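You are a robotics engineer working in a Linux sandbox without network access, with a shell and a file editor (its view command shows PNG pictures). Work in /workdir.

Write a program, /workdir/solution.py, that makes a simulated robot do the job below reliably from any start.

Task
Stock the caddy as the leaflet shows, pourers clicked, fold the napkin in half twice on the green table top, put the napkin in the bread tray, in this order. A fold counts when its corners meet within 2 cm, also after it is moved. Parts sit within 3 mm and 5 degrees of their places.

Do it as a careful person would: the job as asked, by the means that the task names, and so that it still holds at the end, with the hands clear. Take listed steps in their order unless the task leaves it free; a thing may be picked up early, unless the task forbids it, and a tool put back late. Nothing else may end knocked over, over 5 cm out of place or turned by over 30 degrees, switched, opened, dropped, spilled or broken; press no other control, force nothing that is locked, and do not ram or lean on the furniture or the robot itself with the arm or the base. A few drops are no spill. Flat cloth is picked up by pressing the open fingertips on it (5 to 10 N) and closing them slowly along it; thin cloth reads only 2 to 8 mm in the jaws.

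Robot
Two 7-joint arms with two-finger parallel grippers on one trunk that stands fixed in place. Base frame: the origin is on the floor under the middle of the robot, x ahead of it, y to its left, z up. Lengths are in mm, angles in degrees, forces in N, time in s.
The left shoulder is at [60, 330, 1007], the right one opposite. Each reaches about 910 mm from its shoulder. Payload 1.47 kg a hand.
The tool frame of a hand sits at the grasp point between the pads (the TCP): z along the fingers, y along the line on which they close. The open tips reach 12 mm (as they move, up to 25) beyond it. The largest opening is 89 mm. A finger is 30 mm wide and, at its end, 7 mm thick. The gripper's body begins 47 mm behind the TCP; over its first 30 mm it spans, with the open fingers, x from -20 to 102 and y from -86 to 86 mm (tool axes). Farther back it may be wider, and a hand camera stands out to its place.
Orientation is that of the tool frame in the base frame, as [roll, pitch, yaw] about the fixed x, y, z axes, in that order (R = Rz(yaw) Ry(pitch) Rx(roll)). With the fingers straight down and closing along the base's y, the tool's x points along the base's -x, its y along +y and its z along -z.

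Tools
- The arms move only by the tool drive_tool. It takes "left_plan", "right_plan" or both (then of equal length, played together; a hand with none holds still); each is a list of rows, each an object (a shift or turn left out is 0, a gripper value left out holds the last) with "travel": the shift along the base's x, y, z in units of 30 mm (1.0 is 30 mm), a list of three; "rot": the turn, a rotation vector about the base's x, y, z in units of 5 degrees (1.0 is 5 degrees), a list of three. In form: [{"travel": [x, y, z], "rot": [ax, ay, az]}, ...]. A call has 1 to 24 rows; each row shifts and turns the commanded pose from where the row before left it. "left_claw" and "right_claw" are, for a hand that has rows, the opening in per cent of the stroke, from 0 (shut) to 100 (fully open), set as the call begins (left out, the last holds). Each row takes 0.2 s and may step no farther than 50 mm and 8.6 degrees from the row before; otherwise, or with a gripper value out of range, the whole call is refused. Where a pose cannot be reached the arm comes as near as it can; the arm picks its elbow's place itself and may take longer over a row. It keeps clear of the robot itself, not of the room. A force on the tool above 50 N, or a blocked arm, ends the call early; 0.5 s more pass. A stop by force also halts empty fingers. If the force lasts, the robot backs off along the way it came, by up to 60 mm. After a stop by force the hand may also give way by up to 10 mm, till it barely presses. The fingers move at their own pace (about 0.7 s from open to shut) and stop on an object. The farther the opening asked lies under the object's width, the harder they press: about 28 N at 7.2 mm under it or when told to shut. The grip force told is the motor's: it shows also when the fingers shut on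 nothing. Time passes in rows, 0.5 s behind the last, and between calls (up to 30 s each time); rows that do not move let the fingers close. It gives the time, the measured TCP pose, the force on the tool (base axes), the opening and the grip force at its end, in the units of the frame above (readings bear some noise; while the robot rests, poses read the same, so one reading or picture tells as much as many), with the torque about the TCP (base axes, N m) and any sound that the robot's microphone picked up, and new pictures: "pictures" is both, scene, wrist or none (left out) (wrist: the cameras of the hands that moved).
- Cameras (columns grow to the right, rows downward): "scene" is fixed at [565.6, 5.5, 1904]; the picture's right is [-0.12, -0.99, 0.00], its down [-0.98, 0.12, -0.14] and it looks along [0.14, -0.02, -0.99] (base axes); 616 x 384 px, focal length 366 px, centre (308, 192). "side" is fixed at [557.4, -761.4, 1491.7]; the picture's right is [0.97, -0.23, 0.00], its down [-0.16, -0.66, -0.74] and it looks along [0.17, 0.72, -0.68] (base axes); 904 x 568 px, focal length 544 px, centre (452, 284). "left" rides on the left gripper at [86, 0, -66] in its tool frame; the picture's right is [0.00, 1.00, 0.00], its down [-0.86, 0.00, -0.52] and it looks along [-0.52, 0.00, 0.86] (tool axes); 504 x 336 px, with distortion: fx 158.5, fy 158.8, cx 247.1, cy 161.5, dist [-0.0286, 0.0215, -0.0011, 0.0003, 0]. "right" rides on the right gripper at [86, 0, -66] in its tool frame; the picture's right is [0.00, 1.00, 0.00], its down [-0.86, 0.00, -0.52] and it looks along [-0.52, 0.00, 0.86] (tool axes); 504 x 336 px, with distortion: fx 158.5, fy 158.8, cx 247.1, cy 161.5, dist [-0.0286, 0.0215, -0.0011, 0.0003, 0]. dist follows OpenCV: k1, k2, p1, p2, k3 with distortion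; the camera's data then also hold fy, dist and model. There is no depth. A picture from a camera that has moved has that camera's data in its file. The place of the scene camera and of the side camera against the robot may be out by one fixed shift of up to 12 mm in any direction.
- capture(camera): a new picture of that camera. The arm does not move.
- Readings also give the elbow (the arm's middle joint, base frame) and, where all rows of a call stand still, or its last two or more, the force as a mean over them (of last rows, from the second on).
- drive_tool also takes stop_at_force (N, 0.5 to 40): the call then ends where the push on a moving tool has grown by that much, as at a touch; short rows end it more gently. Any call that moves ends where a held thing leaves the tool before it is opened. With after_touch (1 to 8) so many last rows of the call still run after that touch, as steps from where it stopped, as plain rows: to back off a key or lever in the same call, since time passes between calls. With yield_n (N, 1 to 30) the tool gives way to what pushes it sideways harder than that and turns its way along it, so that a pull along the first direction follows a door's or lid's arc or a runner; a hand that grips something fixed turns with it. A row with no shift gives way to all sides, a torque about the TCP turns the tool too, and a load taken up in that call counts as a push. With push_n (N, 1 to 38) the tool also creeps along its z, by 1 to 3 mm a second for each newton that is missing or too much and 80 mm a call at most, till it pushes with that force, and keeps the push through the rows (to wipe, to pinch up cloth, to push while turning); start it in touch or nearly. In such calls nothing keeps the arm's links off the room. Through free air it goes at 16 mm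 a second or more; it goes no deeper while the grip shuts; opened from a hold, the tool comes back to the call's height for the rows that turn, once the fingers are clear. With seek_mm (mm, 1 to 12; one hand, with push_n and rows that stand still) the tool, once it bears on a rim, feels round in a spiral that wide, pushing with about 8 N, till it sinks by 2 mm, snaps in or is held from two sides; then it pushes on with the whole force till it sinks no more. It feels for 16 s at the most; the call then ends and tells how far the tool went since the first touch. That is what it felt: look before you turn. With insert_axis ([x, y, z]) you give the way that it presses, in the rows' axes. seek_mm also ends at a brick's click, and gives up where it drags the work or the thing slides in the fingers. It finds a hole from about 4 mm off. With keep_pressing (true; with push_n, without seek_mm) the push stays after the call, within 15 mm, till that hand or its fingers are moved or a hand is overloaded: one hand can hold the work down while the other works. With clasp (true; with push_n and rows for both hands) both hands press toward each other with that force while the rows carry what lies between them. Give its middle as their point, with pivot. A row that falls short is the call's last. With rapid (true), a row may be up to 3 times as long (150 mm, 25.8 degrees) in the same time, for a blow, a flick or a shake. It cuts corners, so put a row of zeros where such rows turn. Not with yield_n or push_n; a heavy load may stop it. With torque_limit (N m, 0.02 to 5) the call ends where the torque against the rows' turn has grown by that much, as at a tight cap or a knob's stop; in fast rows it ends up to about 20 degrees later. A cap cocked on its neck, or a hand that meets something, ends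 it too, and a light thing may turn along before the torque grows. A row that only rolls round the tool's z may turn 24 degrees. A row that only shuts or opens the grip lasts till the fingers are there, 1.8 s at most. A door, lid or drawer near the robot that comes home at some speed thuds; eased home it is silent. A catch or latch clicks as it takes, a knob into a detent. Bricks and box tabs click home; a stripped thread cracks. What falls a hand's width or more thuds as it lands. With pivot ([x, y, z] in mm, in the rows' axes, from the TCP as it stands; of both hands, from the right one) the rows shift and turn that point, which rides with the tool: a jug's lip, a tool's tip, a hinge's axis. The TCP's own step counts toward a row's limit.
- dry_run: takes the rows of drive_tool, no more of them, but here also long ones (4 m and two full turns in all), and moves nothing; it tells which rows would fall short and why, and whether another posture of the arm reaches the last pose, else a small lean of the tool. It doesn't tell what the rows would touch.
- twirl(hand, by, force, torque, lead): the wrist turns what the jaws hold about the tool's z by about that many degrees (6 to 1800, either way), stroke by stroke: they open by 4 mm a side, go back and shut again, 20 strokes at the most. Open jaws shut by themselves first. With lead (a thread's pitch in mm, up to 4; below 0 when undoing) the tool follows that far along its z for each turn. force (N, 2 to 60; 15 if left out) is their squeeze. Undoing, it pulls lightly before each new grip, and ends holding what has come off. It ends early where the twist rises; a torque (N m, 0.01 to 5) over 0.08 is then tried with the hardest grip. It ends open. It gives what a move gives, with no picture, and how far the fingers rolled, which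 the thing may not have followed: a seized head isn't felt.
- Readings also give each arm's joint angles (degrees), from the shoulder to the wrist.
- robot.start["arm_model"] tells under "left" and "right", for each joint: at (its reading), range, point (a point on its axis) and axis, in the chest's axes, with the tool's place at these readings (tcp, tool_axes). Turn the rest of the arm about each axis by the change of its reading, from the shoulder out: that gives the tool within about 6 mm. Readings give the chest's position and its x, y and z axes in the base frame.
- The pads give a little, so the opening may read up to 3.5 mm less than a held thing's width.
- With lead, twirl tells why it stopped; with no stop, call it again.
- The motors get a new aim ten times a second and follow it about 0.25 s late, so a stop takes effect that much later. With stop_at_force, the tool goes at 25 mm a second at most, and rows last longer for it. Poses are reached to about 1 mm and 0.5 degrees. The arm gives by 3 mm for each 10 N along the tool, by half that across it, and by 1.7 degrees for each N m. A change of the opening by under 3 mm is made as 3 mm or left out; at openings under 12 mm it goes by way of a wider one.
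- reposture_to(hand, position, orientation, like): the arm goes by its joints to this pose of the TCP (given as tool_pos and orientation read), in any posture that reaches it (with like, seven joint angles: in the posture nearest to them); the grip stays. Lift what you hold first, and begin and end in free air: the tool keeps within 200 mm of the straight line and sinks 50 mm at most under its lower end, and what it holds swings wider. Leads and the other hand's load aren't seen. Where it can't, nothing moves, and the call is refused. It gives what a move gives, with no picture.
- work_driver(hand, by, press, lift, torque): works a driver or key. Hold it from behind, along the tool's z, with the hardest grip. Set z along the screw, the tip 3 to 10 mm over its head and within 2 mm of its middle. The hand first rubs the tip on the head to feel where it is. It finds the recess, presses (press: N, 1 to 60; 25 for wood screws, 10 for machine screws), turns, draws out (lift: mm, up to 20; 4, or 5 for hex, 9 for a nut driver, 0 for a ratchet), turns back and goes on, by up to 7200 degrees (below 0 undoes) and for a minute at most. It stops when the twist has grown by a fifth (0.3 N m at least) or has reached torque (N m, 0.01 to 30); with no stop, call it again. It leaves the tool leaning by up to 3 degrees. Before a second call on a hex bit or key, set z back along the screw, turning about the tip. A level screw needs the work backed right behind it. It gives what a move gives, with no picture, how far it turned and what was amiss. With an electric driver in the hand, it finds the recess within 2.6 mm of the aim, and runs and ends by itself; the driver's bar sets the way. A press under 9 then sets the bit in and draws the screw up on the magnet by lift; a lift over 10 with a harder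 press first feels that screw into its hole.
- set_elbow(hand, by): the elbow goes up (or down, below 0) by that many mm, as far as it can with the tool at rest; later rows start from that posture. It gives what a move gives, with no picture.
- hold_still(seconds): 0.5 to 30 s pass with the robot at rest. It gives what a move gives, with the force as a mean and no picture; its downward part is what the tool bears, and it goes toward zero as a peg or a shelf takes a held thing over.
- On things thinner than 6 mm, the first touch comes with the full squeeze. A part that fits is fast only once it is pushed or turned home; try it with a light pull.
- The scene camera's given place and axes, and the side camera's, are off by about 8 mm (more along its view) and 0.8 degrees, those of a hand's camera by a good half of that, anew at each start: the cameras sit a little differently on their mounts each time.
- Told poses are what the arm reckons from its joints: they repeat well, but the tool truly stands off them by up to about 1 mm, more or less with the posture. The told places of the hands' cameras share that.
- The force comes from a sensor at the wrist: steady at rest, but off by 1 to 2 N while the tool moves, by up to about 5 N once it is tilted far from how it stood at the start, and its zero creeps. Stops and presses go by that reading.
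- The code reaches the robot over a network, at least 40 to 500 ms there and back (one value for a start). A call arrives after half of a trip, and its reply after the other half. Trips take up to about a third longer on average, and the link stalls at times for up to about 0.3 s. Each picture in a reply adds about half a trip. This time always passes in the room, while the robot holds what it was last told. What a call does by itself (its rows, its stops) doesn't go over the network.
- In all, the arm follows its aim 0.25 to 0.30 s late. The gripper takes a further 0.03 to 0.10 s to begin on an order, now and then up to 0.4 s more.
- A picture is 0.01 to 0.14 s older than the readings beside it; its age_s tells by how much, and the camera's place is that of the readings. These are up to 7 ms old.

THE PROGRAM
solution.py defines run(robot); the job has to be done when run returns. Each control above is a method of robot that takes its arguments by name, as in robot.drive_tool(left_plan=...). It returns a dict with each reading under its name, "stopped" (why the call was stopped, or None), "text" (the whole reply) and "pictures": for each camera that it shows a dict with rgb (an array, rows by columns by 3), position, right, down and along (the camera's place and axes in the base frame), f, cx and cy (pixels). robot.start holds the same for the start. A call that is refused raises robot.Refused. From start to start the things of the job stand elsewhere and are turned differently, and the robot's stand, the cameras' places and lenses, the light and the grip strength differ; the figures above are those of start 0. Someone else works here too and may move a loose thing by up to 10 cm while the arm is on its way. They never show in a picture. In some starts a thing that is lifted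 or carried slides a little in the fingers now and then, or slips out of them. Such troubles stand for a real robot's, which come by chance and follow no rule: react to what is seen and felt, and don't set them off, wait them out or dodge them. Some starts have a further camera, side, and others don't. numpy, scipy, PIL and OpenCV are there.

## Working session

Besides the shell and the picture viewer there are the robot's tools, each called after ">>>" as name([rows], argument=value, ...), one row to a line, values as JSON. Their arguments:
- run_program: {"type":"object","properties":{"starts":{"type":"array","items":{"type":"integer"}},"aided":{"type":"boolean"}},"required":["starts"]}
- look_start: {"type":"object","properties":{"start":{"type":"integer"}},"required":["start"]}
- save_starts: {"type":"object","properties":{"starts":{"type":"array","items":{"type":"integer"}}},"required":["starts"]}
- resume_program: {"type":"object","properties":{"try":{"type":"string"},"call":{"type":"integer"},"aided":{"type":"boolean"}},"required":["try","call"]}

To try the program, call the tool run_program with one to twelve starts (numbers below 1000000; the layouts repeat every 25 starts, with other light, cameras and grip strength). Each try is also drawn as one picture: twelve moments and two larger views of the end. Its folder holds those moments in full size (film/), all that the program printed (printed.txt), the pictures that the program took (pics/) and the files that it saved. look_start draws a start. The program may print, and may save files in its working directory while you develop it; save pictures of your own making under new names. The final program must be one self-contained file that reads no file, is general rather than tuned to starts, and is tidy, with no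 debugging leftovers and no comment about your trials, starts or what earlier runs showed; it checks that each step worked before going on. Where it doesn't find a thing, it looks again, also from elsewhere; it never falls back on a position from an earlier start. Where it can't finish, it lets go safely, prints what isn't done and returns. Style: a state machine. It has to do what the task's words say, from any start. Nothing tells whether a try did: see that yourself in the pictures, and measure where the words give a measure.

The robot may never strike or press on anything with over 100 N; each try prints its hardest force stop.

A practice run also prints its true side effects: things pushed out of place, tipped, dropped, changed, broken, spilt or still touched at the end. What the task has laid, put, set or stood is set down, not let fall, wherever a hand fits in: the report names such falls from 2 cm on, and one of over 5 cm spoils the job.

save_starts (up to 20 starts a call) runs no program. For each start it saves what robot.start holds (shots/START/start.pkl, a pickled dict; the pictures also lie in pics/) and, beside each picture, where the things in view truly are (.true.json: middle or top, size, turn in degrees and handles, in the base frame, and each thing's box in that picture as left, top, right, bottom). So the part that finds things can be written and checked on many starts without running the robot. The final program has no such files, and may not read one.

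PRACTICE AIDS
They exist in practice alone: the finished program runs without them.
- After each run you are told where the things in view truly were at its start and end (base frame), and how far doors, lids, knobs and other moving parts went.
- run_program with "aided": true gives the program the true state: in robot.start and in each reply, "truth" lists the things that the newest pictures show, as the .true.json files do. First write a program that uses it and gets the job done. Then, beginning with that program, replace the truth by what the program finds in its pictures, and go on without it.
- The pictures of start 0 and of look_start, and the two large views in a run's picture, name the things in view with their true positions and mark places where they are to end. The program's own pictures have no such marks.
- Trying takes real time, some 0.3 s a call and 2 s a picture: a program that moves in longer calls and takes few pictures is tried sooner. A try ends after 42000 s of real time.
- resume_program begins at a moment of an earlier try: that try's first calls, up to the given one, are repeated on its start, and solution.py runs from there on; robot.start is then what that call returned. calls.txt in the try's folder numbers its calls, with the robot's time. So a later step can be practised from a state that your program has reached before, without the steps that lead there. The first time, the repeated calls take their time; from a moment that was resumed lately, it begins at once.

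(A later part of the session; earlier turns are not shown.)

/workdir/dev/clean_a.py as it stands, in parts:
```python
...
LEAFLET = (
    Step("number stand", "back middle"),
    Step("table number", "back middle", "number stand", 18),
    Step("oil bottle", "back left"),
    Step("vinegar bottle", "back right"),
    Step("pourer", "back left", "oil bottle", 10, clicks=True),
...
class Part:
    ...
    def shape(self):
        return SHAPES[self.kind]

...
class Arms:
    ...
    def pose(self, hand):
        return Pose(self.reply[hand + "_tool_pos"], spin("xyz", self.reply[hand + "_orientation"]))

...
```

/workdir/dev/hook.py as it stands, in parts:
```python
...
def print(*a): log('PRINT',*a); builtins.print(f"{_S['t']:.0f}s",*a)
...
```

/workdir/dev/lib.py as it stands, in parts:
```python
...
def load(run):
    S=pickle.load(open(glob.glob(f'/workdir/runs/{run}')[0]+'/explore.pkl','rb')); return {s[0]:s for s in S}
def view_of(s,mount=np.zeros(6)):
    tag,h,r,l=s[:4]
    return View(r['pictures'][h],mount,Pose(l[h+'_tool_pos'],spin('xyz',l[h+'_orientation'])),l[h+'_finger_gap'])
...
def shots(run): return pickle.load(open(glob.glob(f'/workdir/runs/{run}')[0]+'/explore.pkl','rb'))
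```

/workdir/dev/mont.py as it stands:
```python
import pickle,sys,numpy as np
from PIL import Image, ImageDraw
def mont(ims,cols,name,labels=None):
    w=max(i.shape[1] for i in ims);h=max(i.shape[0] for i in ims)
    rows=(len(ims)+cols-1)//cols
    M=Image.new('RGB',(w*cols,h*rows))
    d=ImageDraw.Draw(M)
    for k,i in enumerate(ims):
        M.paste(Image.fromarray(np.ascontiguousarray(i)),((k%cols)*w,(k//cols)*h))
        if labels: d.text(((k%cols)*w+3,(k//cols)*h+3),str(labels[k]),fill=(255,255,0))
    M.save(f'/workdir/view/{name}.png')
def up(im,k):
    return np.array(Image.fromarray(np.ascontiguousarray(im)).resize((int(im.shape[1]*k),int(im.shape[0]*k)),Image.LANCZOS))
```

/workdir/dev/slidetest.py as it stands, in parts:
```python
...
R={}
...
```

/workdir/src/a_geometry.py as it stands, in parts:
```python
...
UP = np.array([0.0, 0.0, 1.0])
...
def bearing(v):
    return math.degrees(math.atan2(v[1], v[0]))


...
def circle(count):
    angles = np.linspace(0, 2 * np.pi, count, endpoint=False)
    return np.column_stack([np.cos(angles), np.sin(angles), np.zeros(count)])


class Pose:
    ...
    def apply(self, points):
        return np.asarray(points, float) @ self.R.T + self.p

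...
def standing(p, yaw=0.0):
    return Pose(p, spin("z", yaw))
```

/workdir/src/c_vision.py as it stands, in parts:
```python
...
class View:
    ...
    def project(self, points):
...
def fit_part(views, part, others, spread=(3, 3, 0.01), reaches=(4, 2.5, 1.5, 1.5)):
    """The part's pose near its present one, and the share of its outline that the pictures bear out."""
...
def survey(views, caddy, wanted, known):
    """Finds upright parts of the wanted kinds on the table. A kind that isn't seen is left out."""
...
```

```bash
cd /workdir; for s in 0 2 5 8; do echo == $s; grep -E "^(GRIP|PUT|TRUE|NOWAY|Trace)" runs/025_start$s/log.txt | cut -c1-190; done
```

```text
== 0
NOWAY tip vinegar bottle 5
NOWAY tip oil bottle 5
GRIP number stand 12.1 [ 0.04  0.28 -0.61]
PUT 11.5 False [-0.97  0.92 -5.09]
TRUE number stand ([562.0, -446.0, 752.0], 96, 24.0, [722.0, 782.0]) belief [ 563.21 -450.45  760.1 ] 110.47 86.0
GRIP number stand 11.5 [-0.21 -0.46  0.33]
PUT 11.5 True [ 0.56 -0.49  0.89]
TRUE number stand ([641.0, -539.0, 800.0], 0, -143.0, [740.0, 860.0]) belief [ 645.76 -540.63  800.05] -19.78 4.25
NOWAY tip table number 5
GRIP toothpick pot 29.5 [ 0.6  -0.31  0.51]
PUT 29.5 True [-0.19  0.46 -1.27]
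TRUE toothpick pot ([599.0, -477.0, 755.0], 90, 133.0, [737.0, 773.0]) belief [ 599.08 -477.09  755.81] -136.57 86.0
GRIP toothpick pot 30.1 [-0.9   0.16  0.43]
PUT 29.5 True [-0.1   1.    1.13]
TRUE toothpick pot ([657.0, -347.0, 768.0], 0, -77.0, [740.0, 795.0]) belief [ 661.4  -347.98  768.31] -1.71 8.18
NOWAY tip pourer 5
GRIP salt shaker 36.0 [ 0.11 -0.1  -0.1 ]
PUT 36.0 True [-0.32  0.23  1.29]
TRUE salt shaker ([610.0, -394.0, 758.0], 90, -137.0, [733.0, 783.0]) belief [ 610.38 -392.1   759.04] -47.13 86.0
GRIP salt shaker 35.3 [-0.4  -0.22 -0.31]
PUT 35.3 True [ 0.21 -0.77 -0.53]
TRUE salt shaker ([590.0, -479.0, 772.0], 0, -72.0, [740.0, 805.0]) belief [ 595.3  -479.8   773.47] -15.63 7.85
GRIP pepper shaker 36.0 [ 0.15 -0.31  1.  ]
PUT 36.0 True [0.19 0.16 1.69]
TRUE pepper shaker ([603.0, -109.0, 758.0], 90, 153.0, [737.0, 779.0]) belief [ 604.42 -109.26  759.04] -117.05 86.0
GRIP pepper shaker 35.3 [-0.59  0.04  0.19]
PUT 35.3 True [1.17 0.05 1.67]
TRUE pepper shaker ([663.0, -248.0, 772.0], 0, -112.0, [740.0, 805.0]) belief [ 667.39 -251.61  773.47] -32.69 7.85
GRIP pourer 22.9 [ 0.12 -0.32 -0.01]
PUT 22.9 True [ 0.11 -0.01  1.4 ]
TRUE pourer ([594.0, -216.0, 749.0], 110, 52.0, [727.0, 771.0]) belief [ 599.76 -220.9   752.32] 153.93 86.0
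GRIP pourer 23.2 [ 0.28 -1.47  0.68]
PUT 23.2 True [-0.1   0.02  0.59]
TRUE pourer ([575.0, -122.0, 760.0], 0, -37.0, [740.0, 780.0]) belief [ 578.36 -119.85  760.58] 22.07 9.0
GRIP toothpick cover 35.6 [0.8  0.01 0.5 ]
PUT 35.6 False [-11.     4.98  29.52]
TRUE toothpick cover ([575.0, -352.0, 756.0], 180, -51.0, [740.0, 773.0]) belief [ 620.   -300.    758.06] -148.09 86.0
GRIP toothpick cover 35.3 [-0.4  -0.25  0.3 ]
PUT 35.3 True [ 0.38 -0.49 -0.04]
TRUE toothpick cover ([652.0, -118.0, 758.0], 90, 71.0, [733.0, 783.0]) belief [ 638.   -114.    760.83] 160.49 106.36
GRIP toothpick cover 35.3 [-0.1   0.48 -0.04]
PUT 35.3 True [ 0.15 -0.55  0.63]
TRUE toothpick cover ([566.0, -562.0, 756.0], 0, -6.0, [740.0, 773.0]) belief [ 572.   -558.    759.86] 16.0 16.36
== 2
GRIP vinegar bottle 43.9 [ 0.8  -0.13  0.14]
PUT 43.9 True [ 0.06 -0.01 -1.81]
TRUE vinegar bottle ([588.0, -493.0, 761.0], 92, -138.0, [730.0, 792.0]) belief [ 584.25 -494.81  765.76] -52.28 86.0
GRIP vinegar bottle 43.7 [-0.51 -0.09  0.97]
PUT 43.7 True [-0.25 -0.68 -1.43]
TRUE vinegar bottle ([670.0, -425.0, 790.0], 0, -83.0, [740.0, 840.0]) belief [ 673.31 -416.15  792.16] 72.21 6.75
GRIP number stand 11.5 [0.55 0.64 0.78]
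PUT 11.5 True [ 0.86 -0.56 -2.8 ]
TRUE number stand ([556.0, -537.0, 752.0], 96, 40.0, [726.0, 778.0]) belief [ 556.35 -538.33  761.  ] 128.51 86.0
GRIP number stand 11.5 [ 0.46 -0.18 -0.58]
PUT 11.5 True [ 0.14  0.02 -0.21]
TRUE number stand ([647.0, -521.0, 800.0], 0, -119.0, [740.0, 860.0]) belief [ 651.78 -522.58  800.95] -18.03 4.25
NOWAY tip oil bottle 5
GRIP toothpick pot 29.9 [ 0.29 -0.26  0.3 ]
PUT 29.9 True [ 0.14 -1.09 -1.9 ]
TRUE toothpick pot ([607.0, -463.0, 755.0], 90, 127.0, [739.0, 771.0]) belief [ 605.35 -459.4   756.74] -142.21 86.0
GRIP toothpick pot 29.9 [-0.32  1.03 -0.67]
PUT 29.7 True [ 0.57 -0.2   0.23]
TRUE toothpick pot ([569.0, -542.0, 768.0], 0, -106.0, [740.0, 795.0]) belief [ 577.44 -545.77  769.21] -22.64 8.18
GRIP pepper shaker 36.1 [0.64 0.06 0.19]
PUT 36.1 True [-0.1  -0.11 -3.52]
TRUE pepper shaker ([613.0, -313.0, 758.0], 90, 26.0, [737.0, 780.0]) belief [ 616.34 -310.78  759.94] 116.07 86.0
GRIP pepper shaker 35.2 [-0.13  0.09 -0.22]
PUT 35.2 True [0.34 0.25 0.97]
TRUE pepper shaker ([620.0, -229.0, 772.0], 0, -93.0, [740.0, 805.0]) belief [ 625.28 -228.13  774.37] 10.22 7.85
GRIP salt shaker 35.6 [ 0.33 -0.62  0.69]
PUT 35.6 False [ 2.01 48.17 92.78]
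TRUE salt shaker ([619.0, -478.0, 758.0], 90, -63.0, [734.0, 782.0]) belief [ 607.23 -467.04  759.94] -169.58 86.0
GRIP salt shaker 38.4 [-0.83  0.95  0.19]
PUT 37.5 True [-0.16 -0.35  0.29]
TRUE salt shaker ([676.0, -321.0, 758.0], 90, -82.0, [733.0, 783.0]) belief [ 673.33 -317.89  757.86] -178.87 90.0
GRIP salt shaker 37.3 [-0.05  0.18  0.38]
PUT 36.3 True [-1.11 -1.19  1.97]
TRUE salt shaker ([601.0, -156.0, 772.0], 0, 28.0, [740.0, 805.0]) belief [ 607.33 -155.72  774.37] -22.38 7.85
GRIP table number 43.9 [-0.13 -0.89  0.38]
PUT 43.9 True [ 0.02 -0.51 -0.32]
TRUE table number ([639.0, -314.0, 750.0], 93, 46.0, [738.0, 762.0]) belief [ 637.23 -312.29  752.36] 137.48 86.0
GRIP table number 43.9 [-0.02 -0.3   0.89]
PUT 43.9 True [-0.58  0.93 -0.61]
TRUE table number ([595.0, -461.0, 769.0], 0, -104.0, [740.0, 798.0]) belief [ 597.6  -462.39  769.72] -13.83 5.43
GRIP pourer 23.2 [ 0.04 -0.02  0.38]
PUT 23.2 True [ 0.11  0.14 -0.61]
TRUE pourer ([672.0, -289.0, 749.0], 110, 110.0, [729.0, 769.0]) belief [ 677.68 -288.92  753.22] -158.31 86.0
GRIP pourer 22.3 [-0.22 -0.42  0.07]
PUT 22.3 True [-0.62  0.31  0.29]
TRUE pourer ([616.0, -355.0, 760.0], 0, -81.0, [740.0, 780.0]) belief [ 620.39 -354.02  761.49] -2.45 9.0
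GRIP toothpick cover 35.2 [-0.66  0.2  -0.61]
PUT 35.2 True [ 0.7  -0.92 -0.38]
TRUE toothpick cover ([618.0, -295.0, 758.0], 90, 144.0, [736.0, 780.0]) belief [ 620.   -294.    758.97] -126.22 86.0
GRIP toothpick cover 35.2 [ 0.31 -0.67  0.45]
PUT 35.2 True [-0.07 -0.17  1.03]
TRUE toothpick cover ([636.0, -106.0, 756.0], 0, -135.0, [740.0, 773.0]) belief [ 638.   -108.    760.76] -58.99 16.36
GRIP pourer 23.2 [-0.45 -0.29  0.68]
PUT 23.2 True [ 0.54  1.13 -0.31]
TRUE pourer ([567.0, -95.0, 749.0], 110, 53.0, [729.0, 769.0]) belief [ 569.93 -100.6   753.22] 145.92 86.0
GRIP pourer 22.3 [-0.6  -0.1   0.27]
PUT 0.0 False [-0.95  0.59 -5.01]
TRUE pourer ([616.0, -355.0, 760.0], 0, -81.0, [740.0, 780.0]) belief [ 620.39 -293.97  761.49] 3.68 9.0
== 5
GRIP vinegar bottle 44.0 [0.08 0.14 0.23]
PUT 44.0 True [-0.58  0.36  5.08]
TRUE vinegar bottle ([596.0, -487.0, 762.0], 90, -169.0, [731.0, 794.0]) belief [ 592.06 -485.21  763.37] -78.16 86.0
GRIP vinegar bottle 44.0 [-0.04 -0.26  0.94]
PUT 44.0 True [-0.3   0.07  2.75]
TRUE vinegar bottle ([658.0, -462.0, 790.0], 0, -5.0, [740.0, 840.0]) belief [ 666.01 -457.07  789.77] 28.29 6.75
GRIP number stand 12.1 [-0.69  0.01 -0.43]
PUT 12.1 True [ 0.57 -0.41  0.99]
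TRUE number stand ([561.0, -535.0, 752.0], 96, 99.0, [722.0, 782.0]) belief [ 565.41 -533.22  758.61] -168.02 86.0
GRIP number stand 12.1 [0.3  0.52 4.12]
PUT 11.5 True [0.11 0.1  1.68]
TRUE number stand ([680.0, -330.0, 800.0], 0, -57.0, [740.0, 860.0]) belief [ 681.87 -330.    798.56] 0.0 4.25
NOWAY tip oil bottle 5
NOWAY tip toothpick pot 5
GRIP pepper shaker 36.0 [0.08 0.02 0.68]
PUT 36.0 True [-0.05 -1.01  2.17]
TRUE pepper shaker ([589.0, -525.0, 758.0], 90, 131.0, [735.0, 781.0]) belief [ 588.   -518.5   757.55] -138.82 86.0
GRIP pepper shaker 35.6 [0.27 0.19 1.07]
PUT 35.6 True [0.15 1.01 1.86]
TRUE pepper shaker ([667.0, -222.0, 772.0], 0, -101.0, [740.0, 805.0]) belief [ 673.28 -222.13  771.98] 9.98 7.85
GRIP toothpick cover 35.6 [ 0.18 -0.31  0.98]
PUT 35.6 False [  2.38 -10.28  28.41]
TRUE toothpick cover ([638.0, -268.0, 758.0], 90, -38.0, [734.0, 782.0]) belief [ 608.   -228.    756.58] -146.53 86.0
GRIP toothpick cover 35.3 [ 0.58 -0.35  1.04]
PUT 35.3 True [-0.72 -0.06  5.82]
TRUE toothpick cover ([577.0, -520.0, 756.0], 0, 129.0, [740.0, 773.0]) belief [ 584.   -522.    758.37] -20.12 16.36
GRIP salt shaker 35.6 [ 0.47 -0.17  0.38]
PUT 35.6 True [-0.83 -0.43  2.37]
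TRUE salt shaker ([611.0, -225.0, 758.0], 90, 151.0, [737.0, 779.0]) belief [ 610.58 -223.35  757.55] -119.03 86.0
GRIP salt shaker 35.3 [0.29 0.29 1.07]
PUT 35.3 True [0.09 0.68 1.36]
TRUE salt shaker ([595.0, -109.0, 772.0], 0, -80.0, [740.0, 805.0]) belief [ 601.33 -108.28  771.98] 22.27 7.85
NOWAY tip pourer 5
GRIP table number 44.0 [ 0.33 -0.39  0.47]
PUT 44.0 True [0.33 0.32 6.58]
TRUE table number ([636.0, -555.0, 750.0], 93, 136.0, [738.0, 762.0]) belief [ 632.07 -558.56  749.97] -133.53 86.0
GRIP table number 44.0 [ 0.21 -0.21  1.08]
PUT 44.0 True [-0.24 -0.51  1.78]
TRUE table number ([612.0, -288.0, 769.0], 0, -86.0, [740.0, 798.0]) belief [ 615.64 -287.88  767.33] 4.34 5.43
GRIP pourer 22.3 [-0.33  0.24 -0.23]
PUT 22.0 True [0.23 0.13 4.7 ]
TRUE pourer ([653.0, -172.0, 752.0], 92, -152.0, [737.0, 766.0]) belief [ 651.14 -170.22  750.82] -62.89 86.0
GRIP pourer 23.2 [ 0.35 -0.62  6.57]
PUT 23.2 True [-0.88  0.67  3.58]
TRUE pourer ([638.0, -551.0, 760.0], 0, -19.0, [740.0, 780.0]) belief [ 638.2  -551.66  759.1 ] 58.99 9.0
== 8
GRIP number stand 11.6 [ 0.12 -0.31  0.17]
PUT 11.6 True [-0.09 -0.37 -2.61]
TRUE number stand ([594.0, -538.0, 752.0], 96, 180.0, [722.0, 782.0]) belief [ 594.43 -535.09  761.01] -93.58 86.0
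GRIP number stand 11.6 [-0.03  0.2  -0.09]
PUT 11.6 True [-0.18  0.3  -0.42]
TRUE number stand ([623.0, -413.0, 800.0], 0, -132.0, [740.0, 860.0]) belief [ 627.85 -414.27  800.96] -8.44 4.25
GRIP toothpick pot 30.0 [-0.36  0.04  0.69]
PUT 30.0 True [-0.07  0.42 -1.09]
TRUE toothpick pot ([589.0, -527.0, 755.0], 90, -75.0, [734.0, 776.0]) belief [ 585.9  -517.07  756.73] 14.57 86.0
GRIP toothpick pot 30.0 [-0.32 -0.06  0.32]
PUT 30.0 True [-0.21 -0.09 -0.18]
TRUE toothpick pot ([657.0, -488.0, 768.0], 0, -107.0, [740.0, 795.0]) belief [ 661.45 -486.26  769.22] 25.47 8.18
NOWAY tip oil bottle 5
NOWAY tip vinegar bottle 5
GRIP pepper shaker 35.2 [ 0.04 -0.59 -0.22]
PUT 35.2 True [ 0.98 -0.55 -0.33]
TRUE pepper shaker ([632.0, -281.0, 758.0], 90, 115.0, [736.0, 779.0]) belief [ 630.84 -279.79  759.95] -155.48 86.0
GRIP pepper shaker 35.2 [ 0.12 -0.66  0.77]
PUT 35.2 True [0.39 0.07 0.75]
TRUE pepper shaker ([573.0, -526.0, 772.0], 0, -99.0, [740.0, 805.0]) belief [ 577.32 -527.74  774.39] -20.92 7.85
NOWAY tip pourer 5
GRIP salt shaker 35.2 [-0.67 -0.04  0.38]
PUT 35.2 True [ 0.24  0.89 -0.73]
TRUE salt shaker ([638.0, -561.0, 758.0], 90, 32.0, [740.0, 776.0]) belief [ 634.83 -562.51  759.95] 122.14 86.0
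GRIP salt shaker 36.0 [ 0.32  0.46 -0.43]
PUT 35.6 True [ 0.58  0.1  -0.05]
TRUE salt shaker ([630.0, -229.0, 772.0], 0, -122.0, [740.0, 805.0]) belief [ 637.37 -233.63  774.39] -30.57 7.85
GRIP table number 44.0 [ 0.38 -0.53  0.37]
PUT 44.0 True [ 0.17  0.   -1.43]
TRUE table number ([589.0, -95.0, 750.0], 93, 46.0, [738.0, 762.0]) belief [589.68 -95.82 752.37] 135.34 86.0
GRIP table number 44.0 [-0.23  0.27  0.18]
PUT 44.0 True [ 0.11 -0.78  0.28]
TRUE table number ([619.0, -337.0, 769.0], 0, -92.0, [740.0, 798.0]) belief [ 621.64 -336.02  769.73] -0.61 5.43
GRIP pourer 23.6 [-0.39 -0.68 -0.03]
PUT 23.6 True [-0.37  0.53 -2.02]
TRUE pourer ([600.0, -100.0, 749.0], 110, 0.0, [729.0, 769.0]) belief [ 602.15 -105.51  753.23] 86.62 86.0
GRIP pourer 23.2 [ 0.47 -0.39  0.11]
PUT 23.2 True [ 0.47  0.15 -0.45]
TRUE pourer ([721.0, -405.0, 749.0], 110, 167.0, [729.0, 769.0]) belief [ 721.34 -404.26  749.43] -106.21 110.0
GRIP pourer 22.4 [ 0.74 -0.03  0.36]
PUT 22.4 True [0.22 1.03 0.48]
TRUE pourer ([574.0, -115.0, 760.0], 0, -81.0, [740.0, 780.0]) belief [ 578.36 -113.85  761.5 ] 22.64 9.0
GRIP toothpick cover 35.6 [ 0.14 -0.53  0.48]
PUT 35.6 True [ 0.8  -0.22 -1.09]
TRUE toothpick cover ([631.0, -552.0, 758.0], 90, 163.0, [734.0, 782.0]) belief [ 632.   -552.    758.98] -106.97 86.0
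GRIP toothpick cover 35.6 [-0.09  0.06  0.48]
PUT 35.6 True [-0.18 -0.75  0.38]
TRUE toothpick cover ([625.0, -109.0, 758.0], 90, 71.0, [734.0, 782.0]) belief [ 626.   -108.    757.87] 161.42 90.0
GRIP toothpick cover 35.6 [ 0.87 -0.53  0.17]
PUT 35.6 True [ 0.44 -0.55 -0.03]
TRUE toothpick cover ([633.0, -552.0, 758.0], 90, -71.0, [734.0, 782.0]) belief [ 632.   -552.    757.87] 18.79 90.0
GRIP toothpick cover 35.6 [-0.36  0.15  0.67]
PUT 35.6 True [0.54 0.28 0.67]
```

```bash
cd /workdir; cat dev/lib.py; cat dev/pick.py; for s in 0 2 5 8; do grep -cE "^TRUE" runs/025_start$s/log.txt; done; grep -E "^(GRIP|PUT|TRUE|NOWAY|Trace)" runs/025_start8/log.txt | tail -3; python3 - <<'E'
import pickle
for s in (0,2,5,8):
    D=pickle.load(open(f'runs/025_start{s}/set.pkl','rb'))
    print(s,[(d[0],d[1].split()[-1][:4],int(__import__('numpy').degrees(__import__('numpy').arccos(min(1,d[2][d[3]][2][2,2]))))) for d in D])
E
```

```text
import glob,pickle,json,sys,time
src=''.join(open(f).read() for f in sorted(glob.glob('/workdir/src/[a-z]_*.py')))
exec(compile(src,'src','exec'))
np.set_printoptions(precision=2,suppress=True,linewidth=160)
def true_parts(truth):
    out=[]
    for t in truth:
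        if t['name'] in SHAPES and 'centre' in t:
            out.append(Part(t['name'],standing(vec(t['centre'][:2],t['foot_top_z'][0]),wrap(t['yaw']+90,180))))
    return out
def layout(s):
    seen={}
    for f in glob.glob(f'/workdir/shots/{s%25}/pics/*.true.json'):
        T=json.load(open(f)); T=T if isinstance(T,list) else T.get('things',T)
        for t in T:
            if 'centre' in t: seen[(t['name'],tuple(t['centre']))]=t
    return list(seen.values())
sys.path.insert(0,'/workdir/dev')
from mont import mont,up
def load(run):
    S=pickle.load(open(glob.glob(f'/workdir/runs/{run}')[0]+'/explore.pkl','rb')); return {s[0]:s for s in S}
def view_of(s,mount=np.zeros(6)):
    tag,h,r,l=s[:4]
    return View(r['pictures'][h],mount,Pose(l[h+'_tool_pos'],spin('xyz',l[h+'_orientation'])),l[h+'_finger_gap'])
RUNS=['010_start0','010_start1','010_start2','010_start5','010_start8','010_start14','009_start9','009_start3']
def shots(run): return pickle.load(open(glob.glob(f'/workdir/runs/{run}')[0]+'/explore.pkl','rb'))
import sys,pickle,glob; sys.path.insert(0,'/workdir/dev')
import cv2,numpy as np
from mont import *
ims=[];tt=[]
for run,idx in eval(sys.argv[1]):
    S=pickle.load(open(glob.glob(f'/workdir/runs/{run}')[0]+'/explore.pkl','rb'))
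    for i in idx:
        t,c,r,l=S[i]; p=r['pictures'][c]; im=p['rgb']
        if c in('side','scene'):
            d=np.array([690,150,760])-p['position']; z=d@p['along']; u=p['cx']+p['f']*(d@p['right'])/z; v=p['cy']+p['f']*(d@p['down'])/z
            k=504/(p['f']*720/z)
            im=cv2.warpAffine(im,np.array([[k,0,252-k*u],[0,k,168-k*v]]),(504,336),flags=cv2.INTER_CUBIC)
        ims.append(im); tt.append(f'{run} {t} {c}')
mont(ims,3,'a',tt)
13
19
14
16
TRUE toothpick cover ([633.0, -552.0, 758.0], 90, -71.0, [734.0, 782.0]) belief [ 632.   -552.    757.87] 18.79 90.0
GRIP toothpick cover 35.6 [-0.36  0.15  0.67]
PUT 35.6 True [0.54 0.28 0.67]
0 [(19, 'stan', 96), (26, 'stan', 0), (33, 'pot', 89), (40, 'pot', 0), (47, 'shak', 89), (54, 'shak', 0), (61, 'shak', 89), (68, 'shak', 0), (75, 'pour', 110), (82, 'pour', 0), (89, 'cove', 180), (96, 'cove', 89), (103, 'cove', 0)]
2 [(19, 'bott', 92), (26, 'bott', 0), (33, 'stan', 96), (40, 'stan', 0), (47, 'pot', 89), (54, 'pot', 0), (61, 'shak', 89), (68, 'shak', 0), (75, 'shak', 89), (82, 'shak', 89), (89, 'shak', 0), (96, 'numb', 93), (103, 'numb', 0), (110, 'pour', 110), (117, 'pour', 0), (124, 'cove', 89), (131, 'cove', 0), (138, 'pour', 109), (145, 'pour', 0)]
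5 [(19, 'bott', 89), (26, 'bott', 0), (33, 'stan', 96), (40, 'stan', 0), (47, 'shak', 89), (54, 'shak', 0), (61, 'cove', 89), (68, 'cove', 0), (75, 'shak', 89), (82, 'shak', 0), (89, 'numb', 92), (96, 'numb', 0), (103, 'pour', 92), (110, 'pour', 0)]
8 [(19, 'stan', 96), (26, 'stan', 0), (33, 'pot', 89), (40, 'pot', 0), (47, 'shak', 89), (54, 'shak', 0), (61, 'shak', 89), (68, 'shak', 0), (75, 'numb', 92), (82, 'numb', 0), (89, 'pour', 110), (96, 'pour', 110), (103, 'pour', 0), (110, 'cove', 89), (117, 'cove', 89), (124, 'cove', 89)]
```

```bash
cd /workdir; cat dev/mont.py; cat > dev/fal.py <<'E'
exec(open('/workdir/dev/lib.py').read())
def cases():
    for s in (0,2,5,8):
        D=pickle.load(open(f'/workdir/runs/025_start{s}/set.pkl','rb')); S=shots(f'025_start{s}')
        for i,kind,parts,k,mount,cp,cy in D:
            P=[Part(a,Pose(p,R)) for a,p,R in parts]
            yield s,i,P,P[k],[view_of(S[j],mount) for j in range(i,i+6)],standing(cp,cy),S,mount
def crop(S,j,v,c,r=50,k=3):
    u=v.project(c); im=S[j][2]['pictures'][S[j][1]]['rgb']
    return cv2.warpAffine(im,np.array([[k,0,k*r-k*u[0]],[0,k,k*r-k*u[1]]]),(2*r*k,2*r*k),flags=cv2.INTER_CUBIC)
E
python3 - <<'E'
exec(open('/workdir/dev/fal.py').read())
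ims=[];tt=[]
for s,i,P,p,V,c,S,m in cases():
    if p.pose.lean>45:
        ims.append(crop(S,i+5,V[5],p.pose.apply(p.shape.height/2*UP),42,2)); tt.append(f'{s} {i} {p.kind[-6:]} {bearing(p.pose.R[:,2]):.0f}')
mont(ims,9,'a',tt); print(len(ims))
E
```

```text
import pickle,sys,numpy as np
from PIL import Image, ImageDraw
def mont(ims,cols,name,labels=None):
    w=max(i.shape[1] for i in ims);h=max(i.shape[0] for i in ims)
    rows=(len(ims)+cols-1)//cols
    M=Image.new('RGB',(w*cols,h*rows))
    d=ImageDraw.Draw(M)
    for k,i in enumerate(ims):
        M.paste(Image.fromarray(np.ascontiguousarray(i)),((k%cols)*w,(k//cols)*h))
        if labels: d.text(((k%cols)*w+3,(k//cols)*h+3),str(labels[k]),fill=(255,255,0))
    M.save(f'/workdir/view/{name}.png')
def up(im,k):
    return np.array(Image.fromarray(np.ascontiguousarray(im)).resize((int(im.shape[1]*k),int(im.shape[0]*k)),Image.LANCZOS))
34
```

View /workdir/view/a.png

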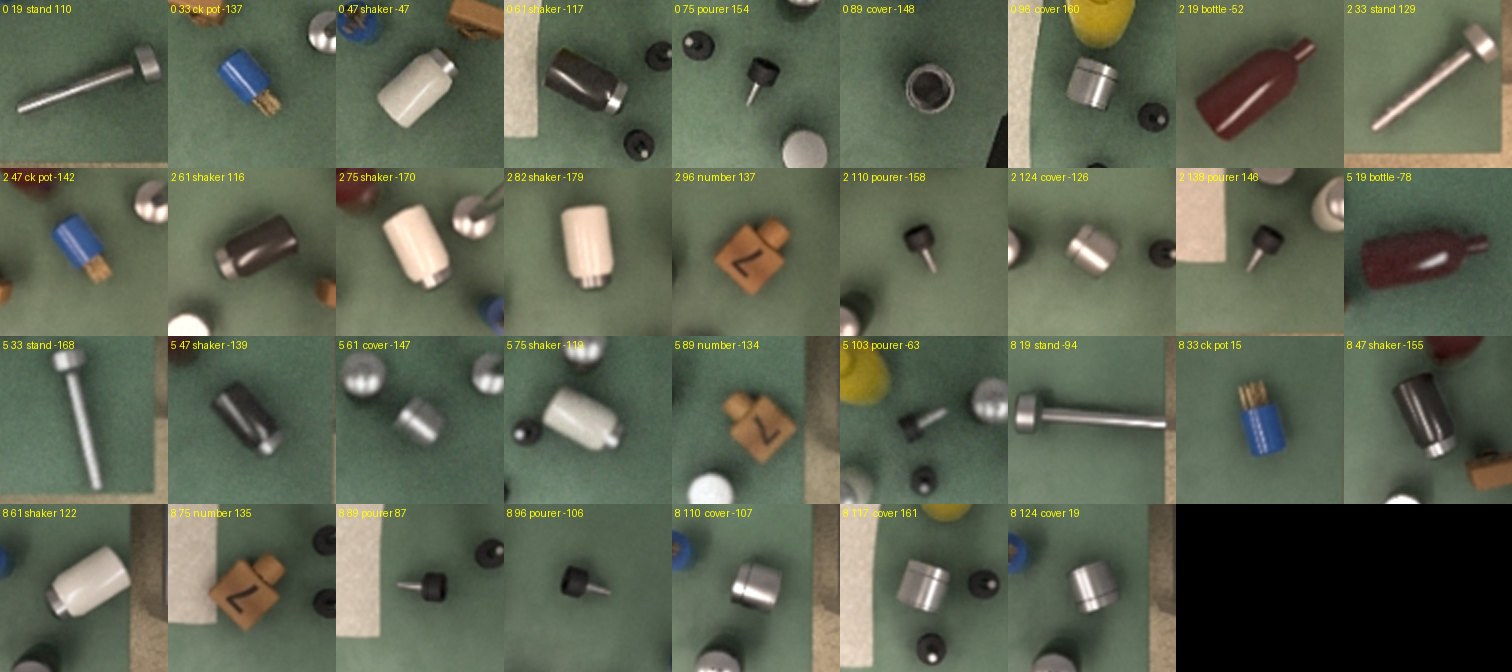

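```bash
cd /workdir; python3 - <<'E'
exec(open('/workdir/dev/fal.py').read())
ims=[];tt=[]
for s,i,P,p,V,c,S,m in cases():
    if 'cover' in p.kind and (p.pose.lean>45 or s==0):
        for j in (5,1,2):
            mid=p.pose.apply(p.shape.height/2*UP); im=crop(S,i+j,V[j],mid,21,4).copy()
            d=(V[j].project(p.pose.apply((p.shape.height+6)*UP))-V[j].project(mid))*4+84
            cv2.circle(im,tuple(int(a) for a in d),2,(255,0,0),-1)
            ims.append(im); tt.append(f'{s} {i+j}')
mont(ims,9,'a',tt); print(len(ims))
E
```

```text
24
```

View /workdir/view/a.png

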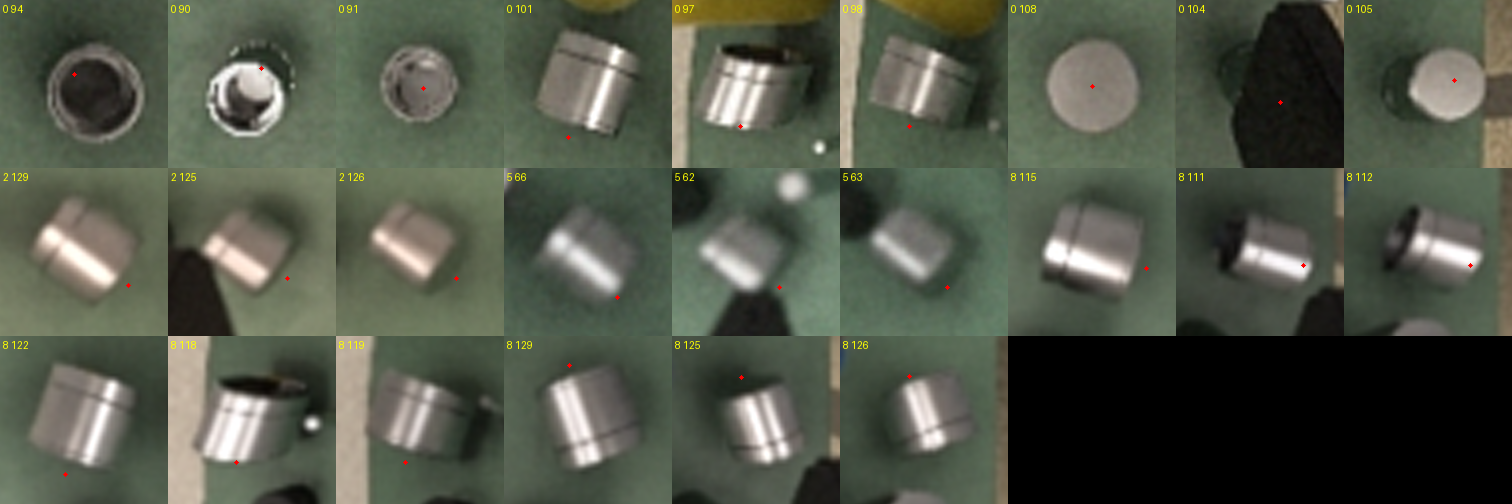

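```bash
cd /workdir; cat > dev/f1.py <<'E'
exec(open('/workdir/dev/fal.py').read())
W=[s.kind for s in LEAFLET]
for s,i,P,p,V,c,S,m in cases():
    t=time.time(); F=survey(V[:5],c,W,[])
    out=[]
    for q in P:
        same=[f for f in F if f.kind==q.kind]
        d=min([np.linalg.norm(f.pose.p[:2]-q.pose.p[:2]) for f in same],default=999)
        if q.pose.lean>45 or d>4: out.append((q.kind,round(q.pose.lean),round(d)))
    extra=[(f.kind,np.round(f.pose.p[:2]).tolist(),round(fit_part(V[:5],f,F)[1],2)) for f in F if not any(q.kind==f.kind and q.pose.lean<45 and np.linalg.norm(f.pose.p[:2]-q.pose.p[:2])<4 for q in P)]
    print(s,i,out,'EXTRA' if extra else '',extra or '',round(time.time()-t,1),flush=True)
E
timeout 570 python3 dev/f1.py
```

```text
0 19 [('number stand', 96, 999)]   2.6
0 26 []   2.5
0 33 [('toothpick pot', 90, 20)] EXTRA [('toothpick pot', [603.0, -470.0], 0.42)] 2.3
0 40 []   2.4
0 47 [('salt shaker', 90, 25)] EXTRA [('salt shaker', [606.0, -388.0], 0.47)] 2.6
0 54 []   2.6
0 61 [('pepper shaker', 90, 32)] EXTRA [('pepper shaker', [604.0, -109.0], 0.51)] 2.5
0 68 []   2.7
0 75 [('pourer', 110, 9)] EXTRA [('pourer', [603.0, -222.0], 0.63)] 2.7
0 82 []   2.6
0 89 [('toothpick cover', 180, 1)] EXTRA [('toothpick cover', [575.0, -353.0], 0.87)] 2.7
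0 96 [('number stand', 0, 424), ('toothpick cover', 90, 17)] EXTRA [('number stand', [657.0, -116.0], 0.42), ('toothpick cover', [652.0, -116.0], 0.74)] 2.8
0 103 []   3.0
2 19 [('vinegar bottle', 92, 999)]   2.7
2 26 []   2.8
2 33 [('number stand', 96, 528)] EXTRA [('number stand', [1002.0, -248.0], 0.47)] 2.8
2 40 []   2.6
2 47 [('toothpick pot', 90, 20)] EXTRA [('toothpick pot', [614.0, -459.0], 0.36)] 2.6
2 54 []   2.6
2 61 [('pepper shaker', 90, 999)]   2.5
2 68 []   2.6
2 75 [('salt shaker', 90, 18)] EXTRA [('salt shaker', [632.0, -472.0], 0.36)] 2.6
2 82 [('salt shaker', 90, 29)] EXTRA [('salt shaker', [680.0, -324.0], 0.32)] 2.7
2 89 [('toothpick pot', 0, 4), ('pepper shaker', 0, 4)] EXTRA [('toothpick pot', [571.0, -546.0], 0.81), ('pepper shaker', [624.0, -230.0], 0.46)] 2.7
2 96 [('toothpick pot', 0, 5), ('table number', 93, 36)] EXTRA [('toothpick pot', [571.0, -546.0], 0.78), ('table number', [642.0, -303.0], 0.43)] 3.0
2 103 []   2.6
2 110 [('pourer', 110, 8)] EXTRA [('pourer', [683.0, -285.0], 0.53)] 2.5
2 117 []   2.5
2 124 [('toothpick cover', 90, 15)] EXTRA [('toothpick cover', [620.0, -295.0], 0.6)] 2.6
2 131 [('pepper shaker', 0, 4)] EXTRA [('pepper shaker', [624.0, -230.0], 0.45)] 2.8
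2 138 [('pourer', 110, 8)] EXTRA [('pourer', [576.0, -101.0], 0.62)] 2.6
2 145 [] EXTRA [('pourer', [769.0, -508.0], 0.39)] 2.8
5 19 [('vinegar bottle', 90, 999)]   2.5
5 26 []   2.6
5 33 [('number stand', 96, 999)]   2.4
5 40 []   2.4
5 47 [('pepper shaker', 90, 999)]   2.4
5 54 []   2.4
5 61 [('vinegar bottle', 0, 4), ('toothpick cover', 90, 15)] EXTRA [('vinegar bottle', [655.0, -459.0], 0.75), ('toothpick cover', [640.0, -268.0], 0.49)] 2.6
5 68 [('toothpick cover', 0, 4)] EXTRA [('toothpick cover', [574.0, -517.0], 0.94)] 2.5
5 75 [('salt shaker', 90, 30)] EXTRA [('salt shaker', [610.0, -222.0], 0.48)] 2.6
5 82 []   2.4
5 89 [('table number', 93, 27)] EXTRA [('table number', [630.0, -541.0], 0.51)] 2.9
5 96 []   2.5
5 103 [('pourer', 92, 7)] EXTRA [('pourer', [647.0, -161.0], 0.64)] 2.7
5 110 []   2.6
8 19 [('number stand', 96, 999)]   2.7
8 26 []   2.6
8 33 [('toothpick pot', 90, 17)] EXTRA [('toothpick pot', [577.0, -525.0], 0.46)] 2.6
8 40 []   2.5
8 47 [('pepper shaker', 90, 999)]   2.5
8 54 []   2.6
8 61 [('salt shaker', 90, 340), ('toothpick cover', 0, 297)] EXTRA [('salt shaker', [560.0, -263.0], 0.4), ('toothpick cover', [636.0, -549.0], 0.51)] 3.0
8 68 []   2.6
8 75 [('table number', 93, 23)] EXTRA [('table number', [595.0, -97.0], 0.36)] 3.0
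8 82 []   2.6
8 89 [('pourer', 110, 9)] EXTRA [('pourer', [601.0, -110.0], 0.64)] 2.6
8 96 [('pourer', 110, 8)] EXTRA [('pourer', [727.0, -395.0], 0.59)] 2.6
8 103 []   2.5
8 110 [('toothpick cover', 90, 18)] EXTRA [('toothpick cover', [630.0, -553.0], 0.56)] 2.6
8 117 [('toothpick cover', 90, 15)] EXTRA [('toothpick cover', [626.0, -111.0], 0.55)] 2.7
8 124 [('toothpick cover', 90, 17)] EXTRA [('toothpick cover', [633.0, -549.0], 0.67)] 2.6
```

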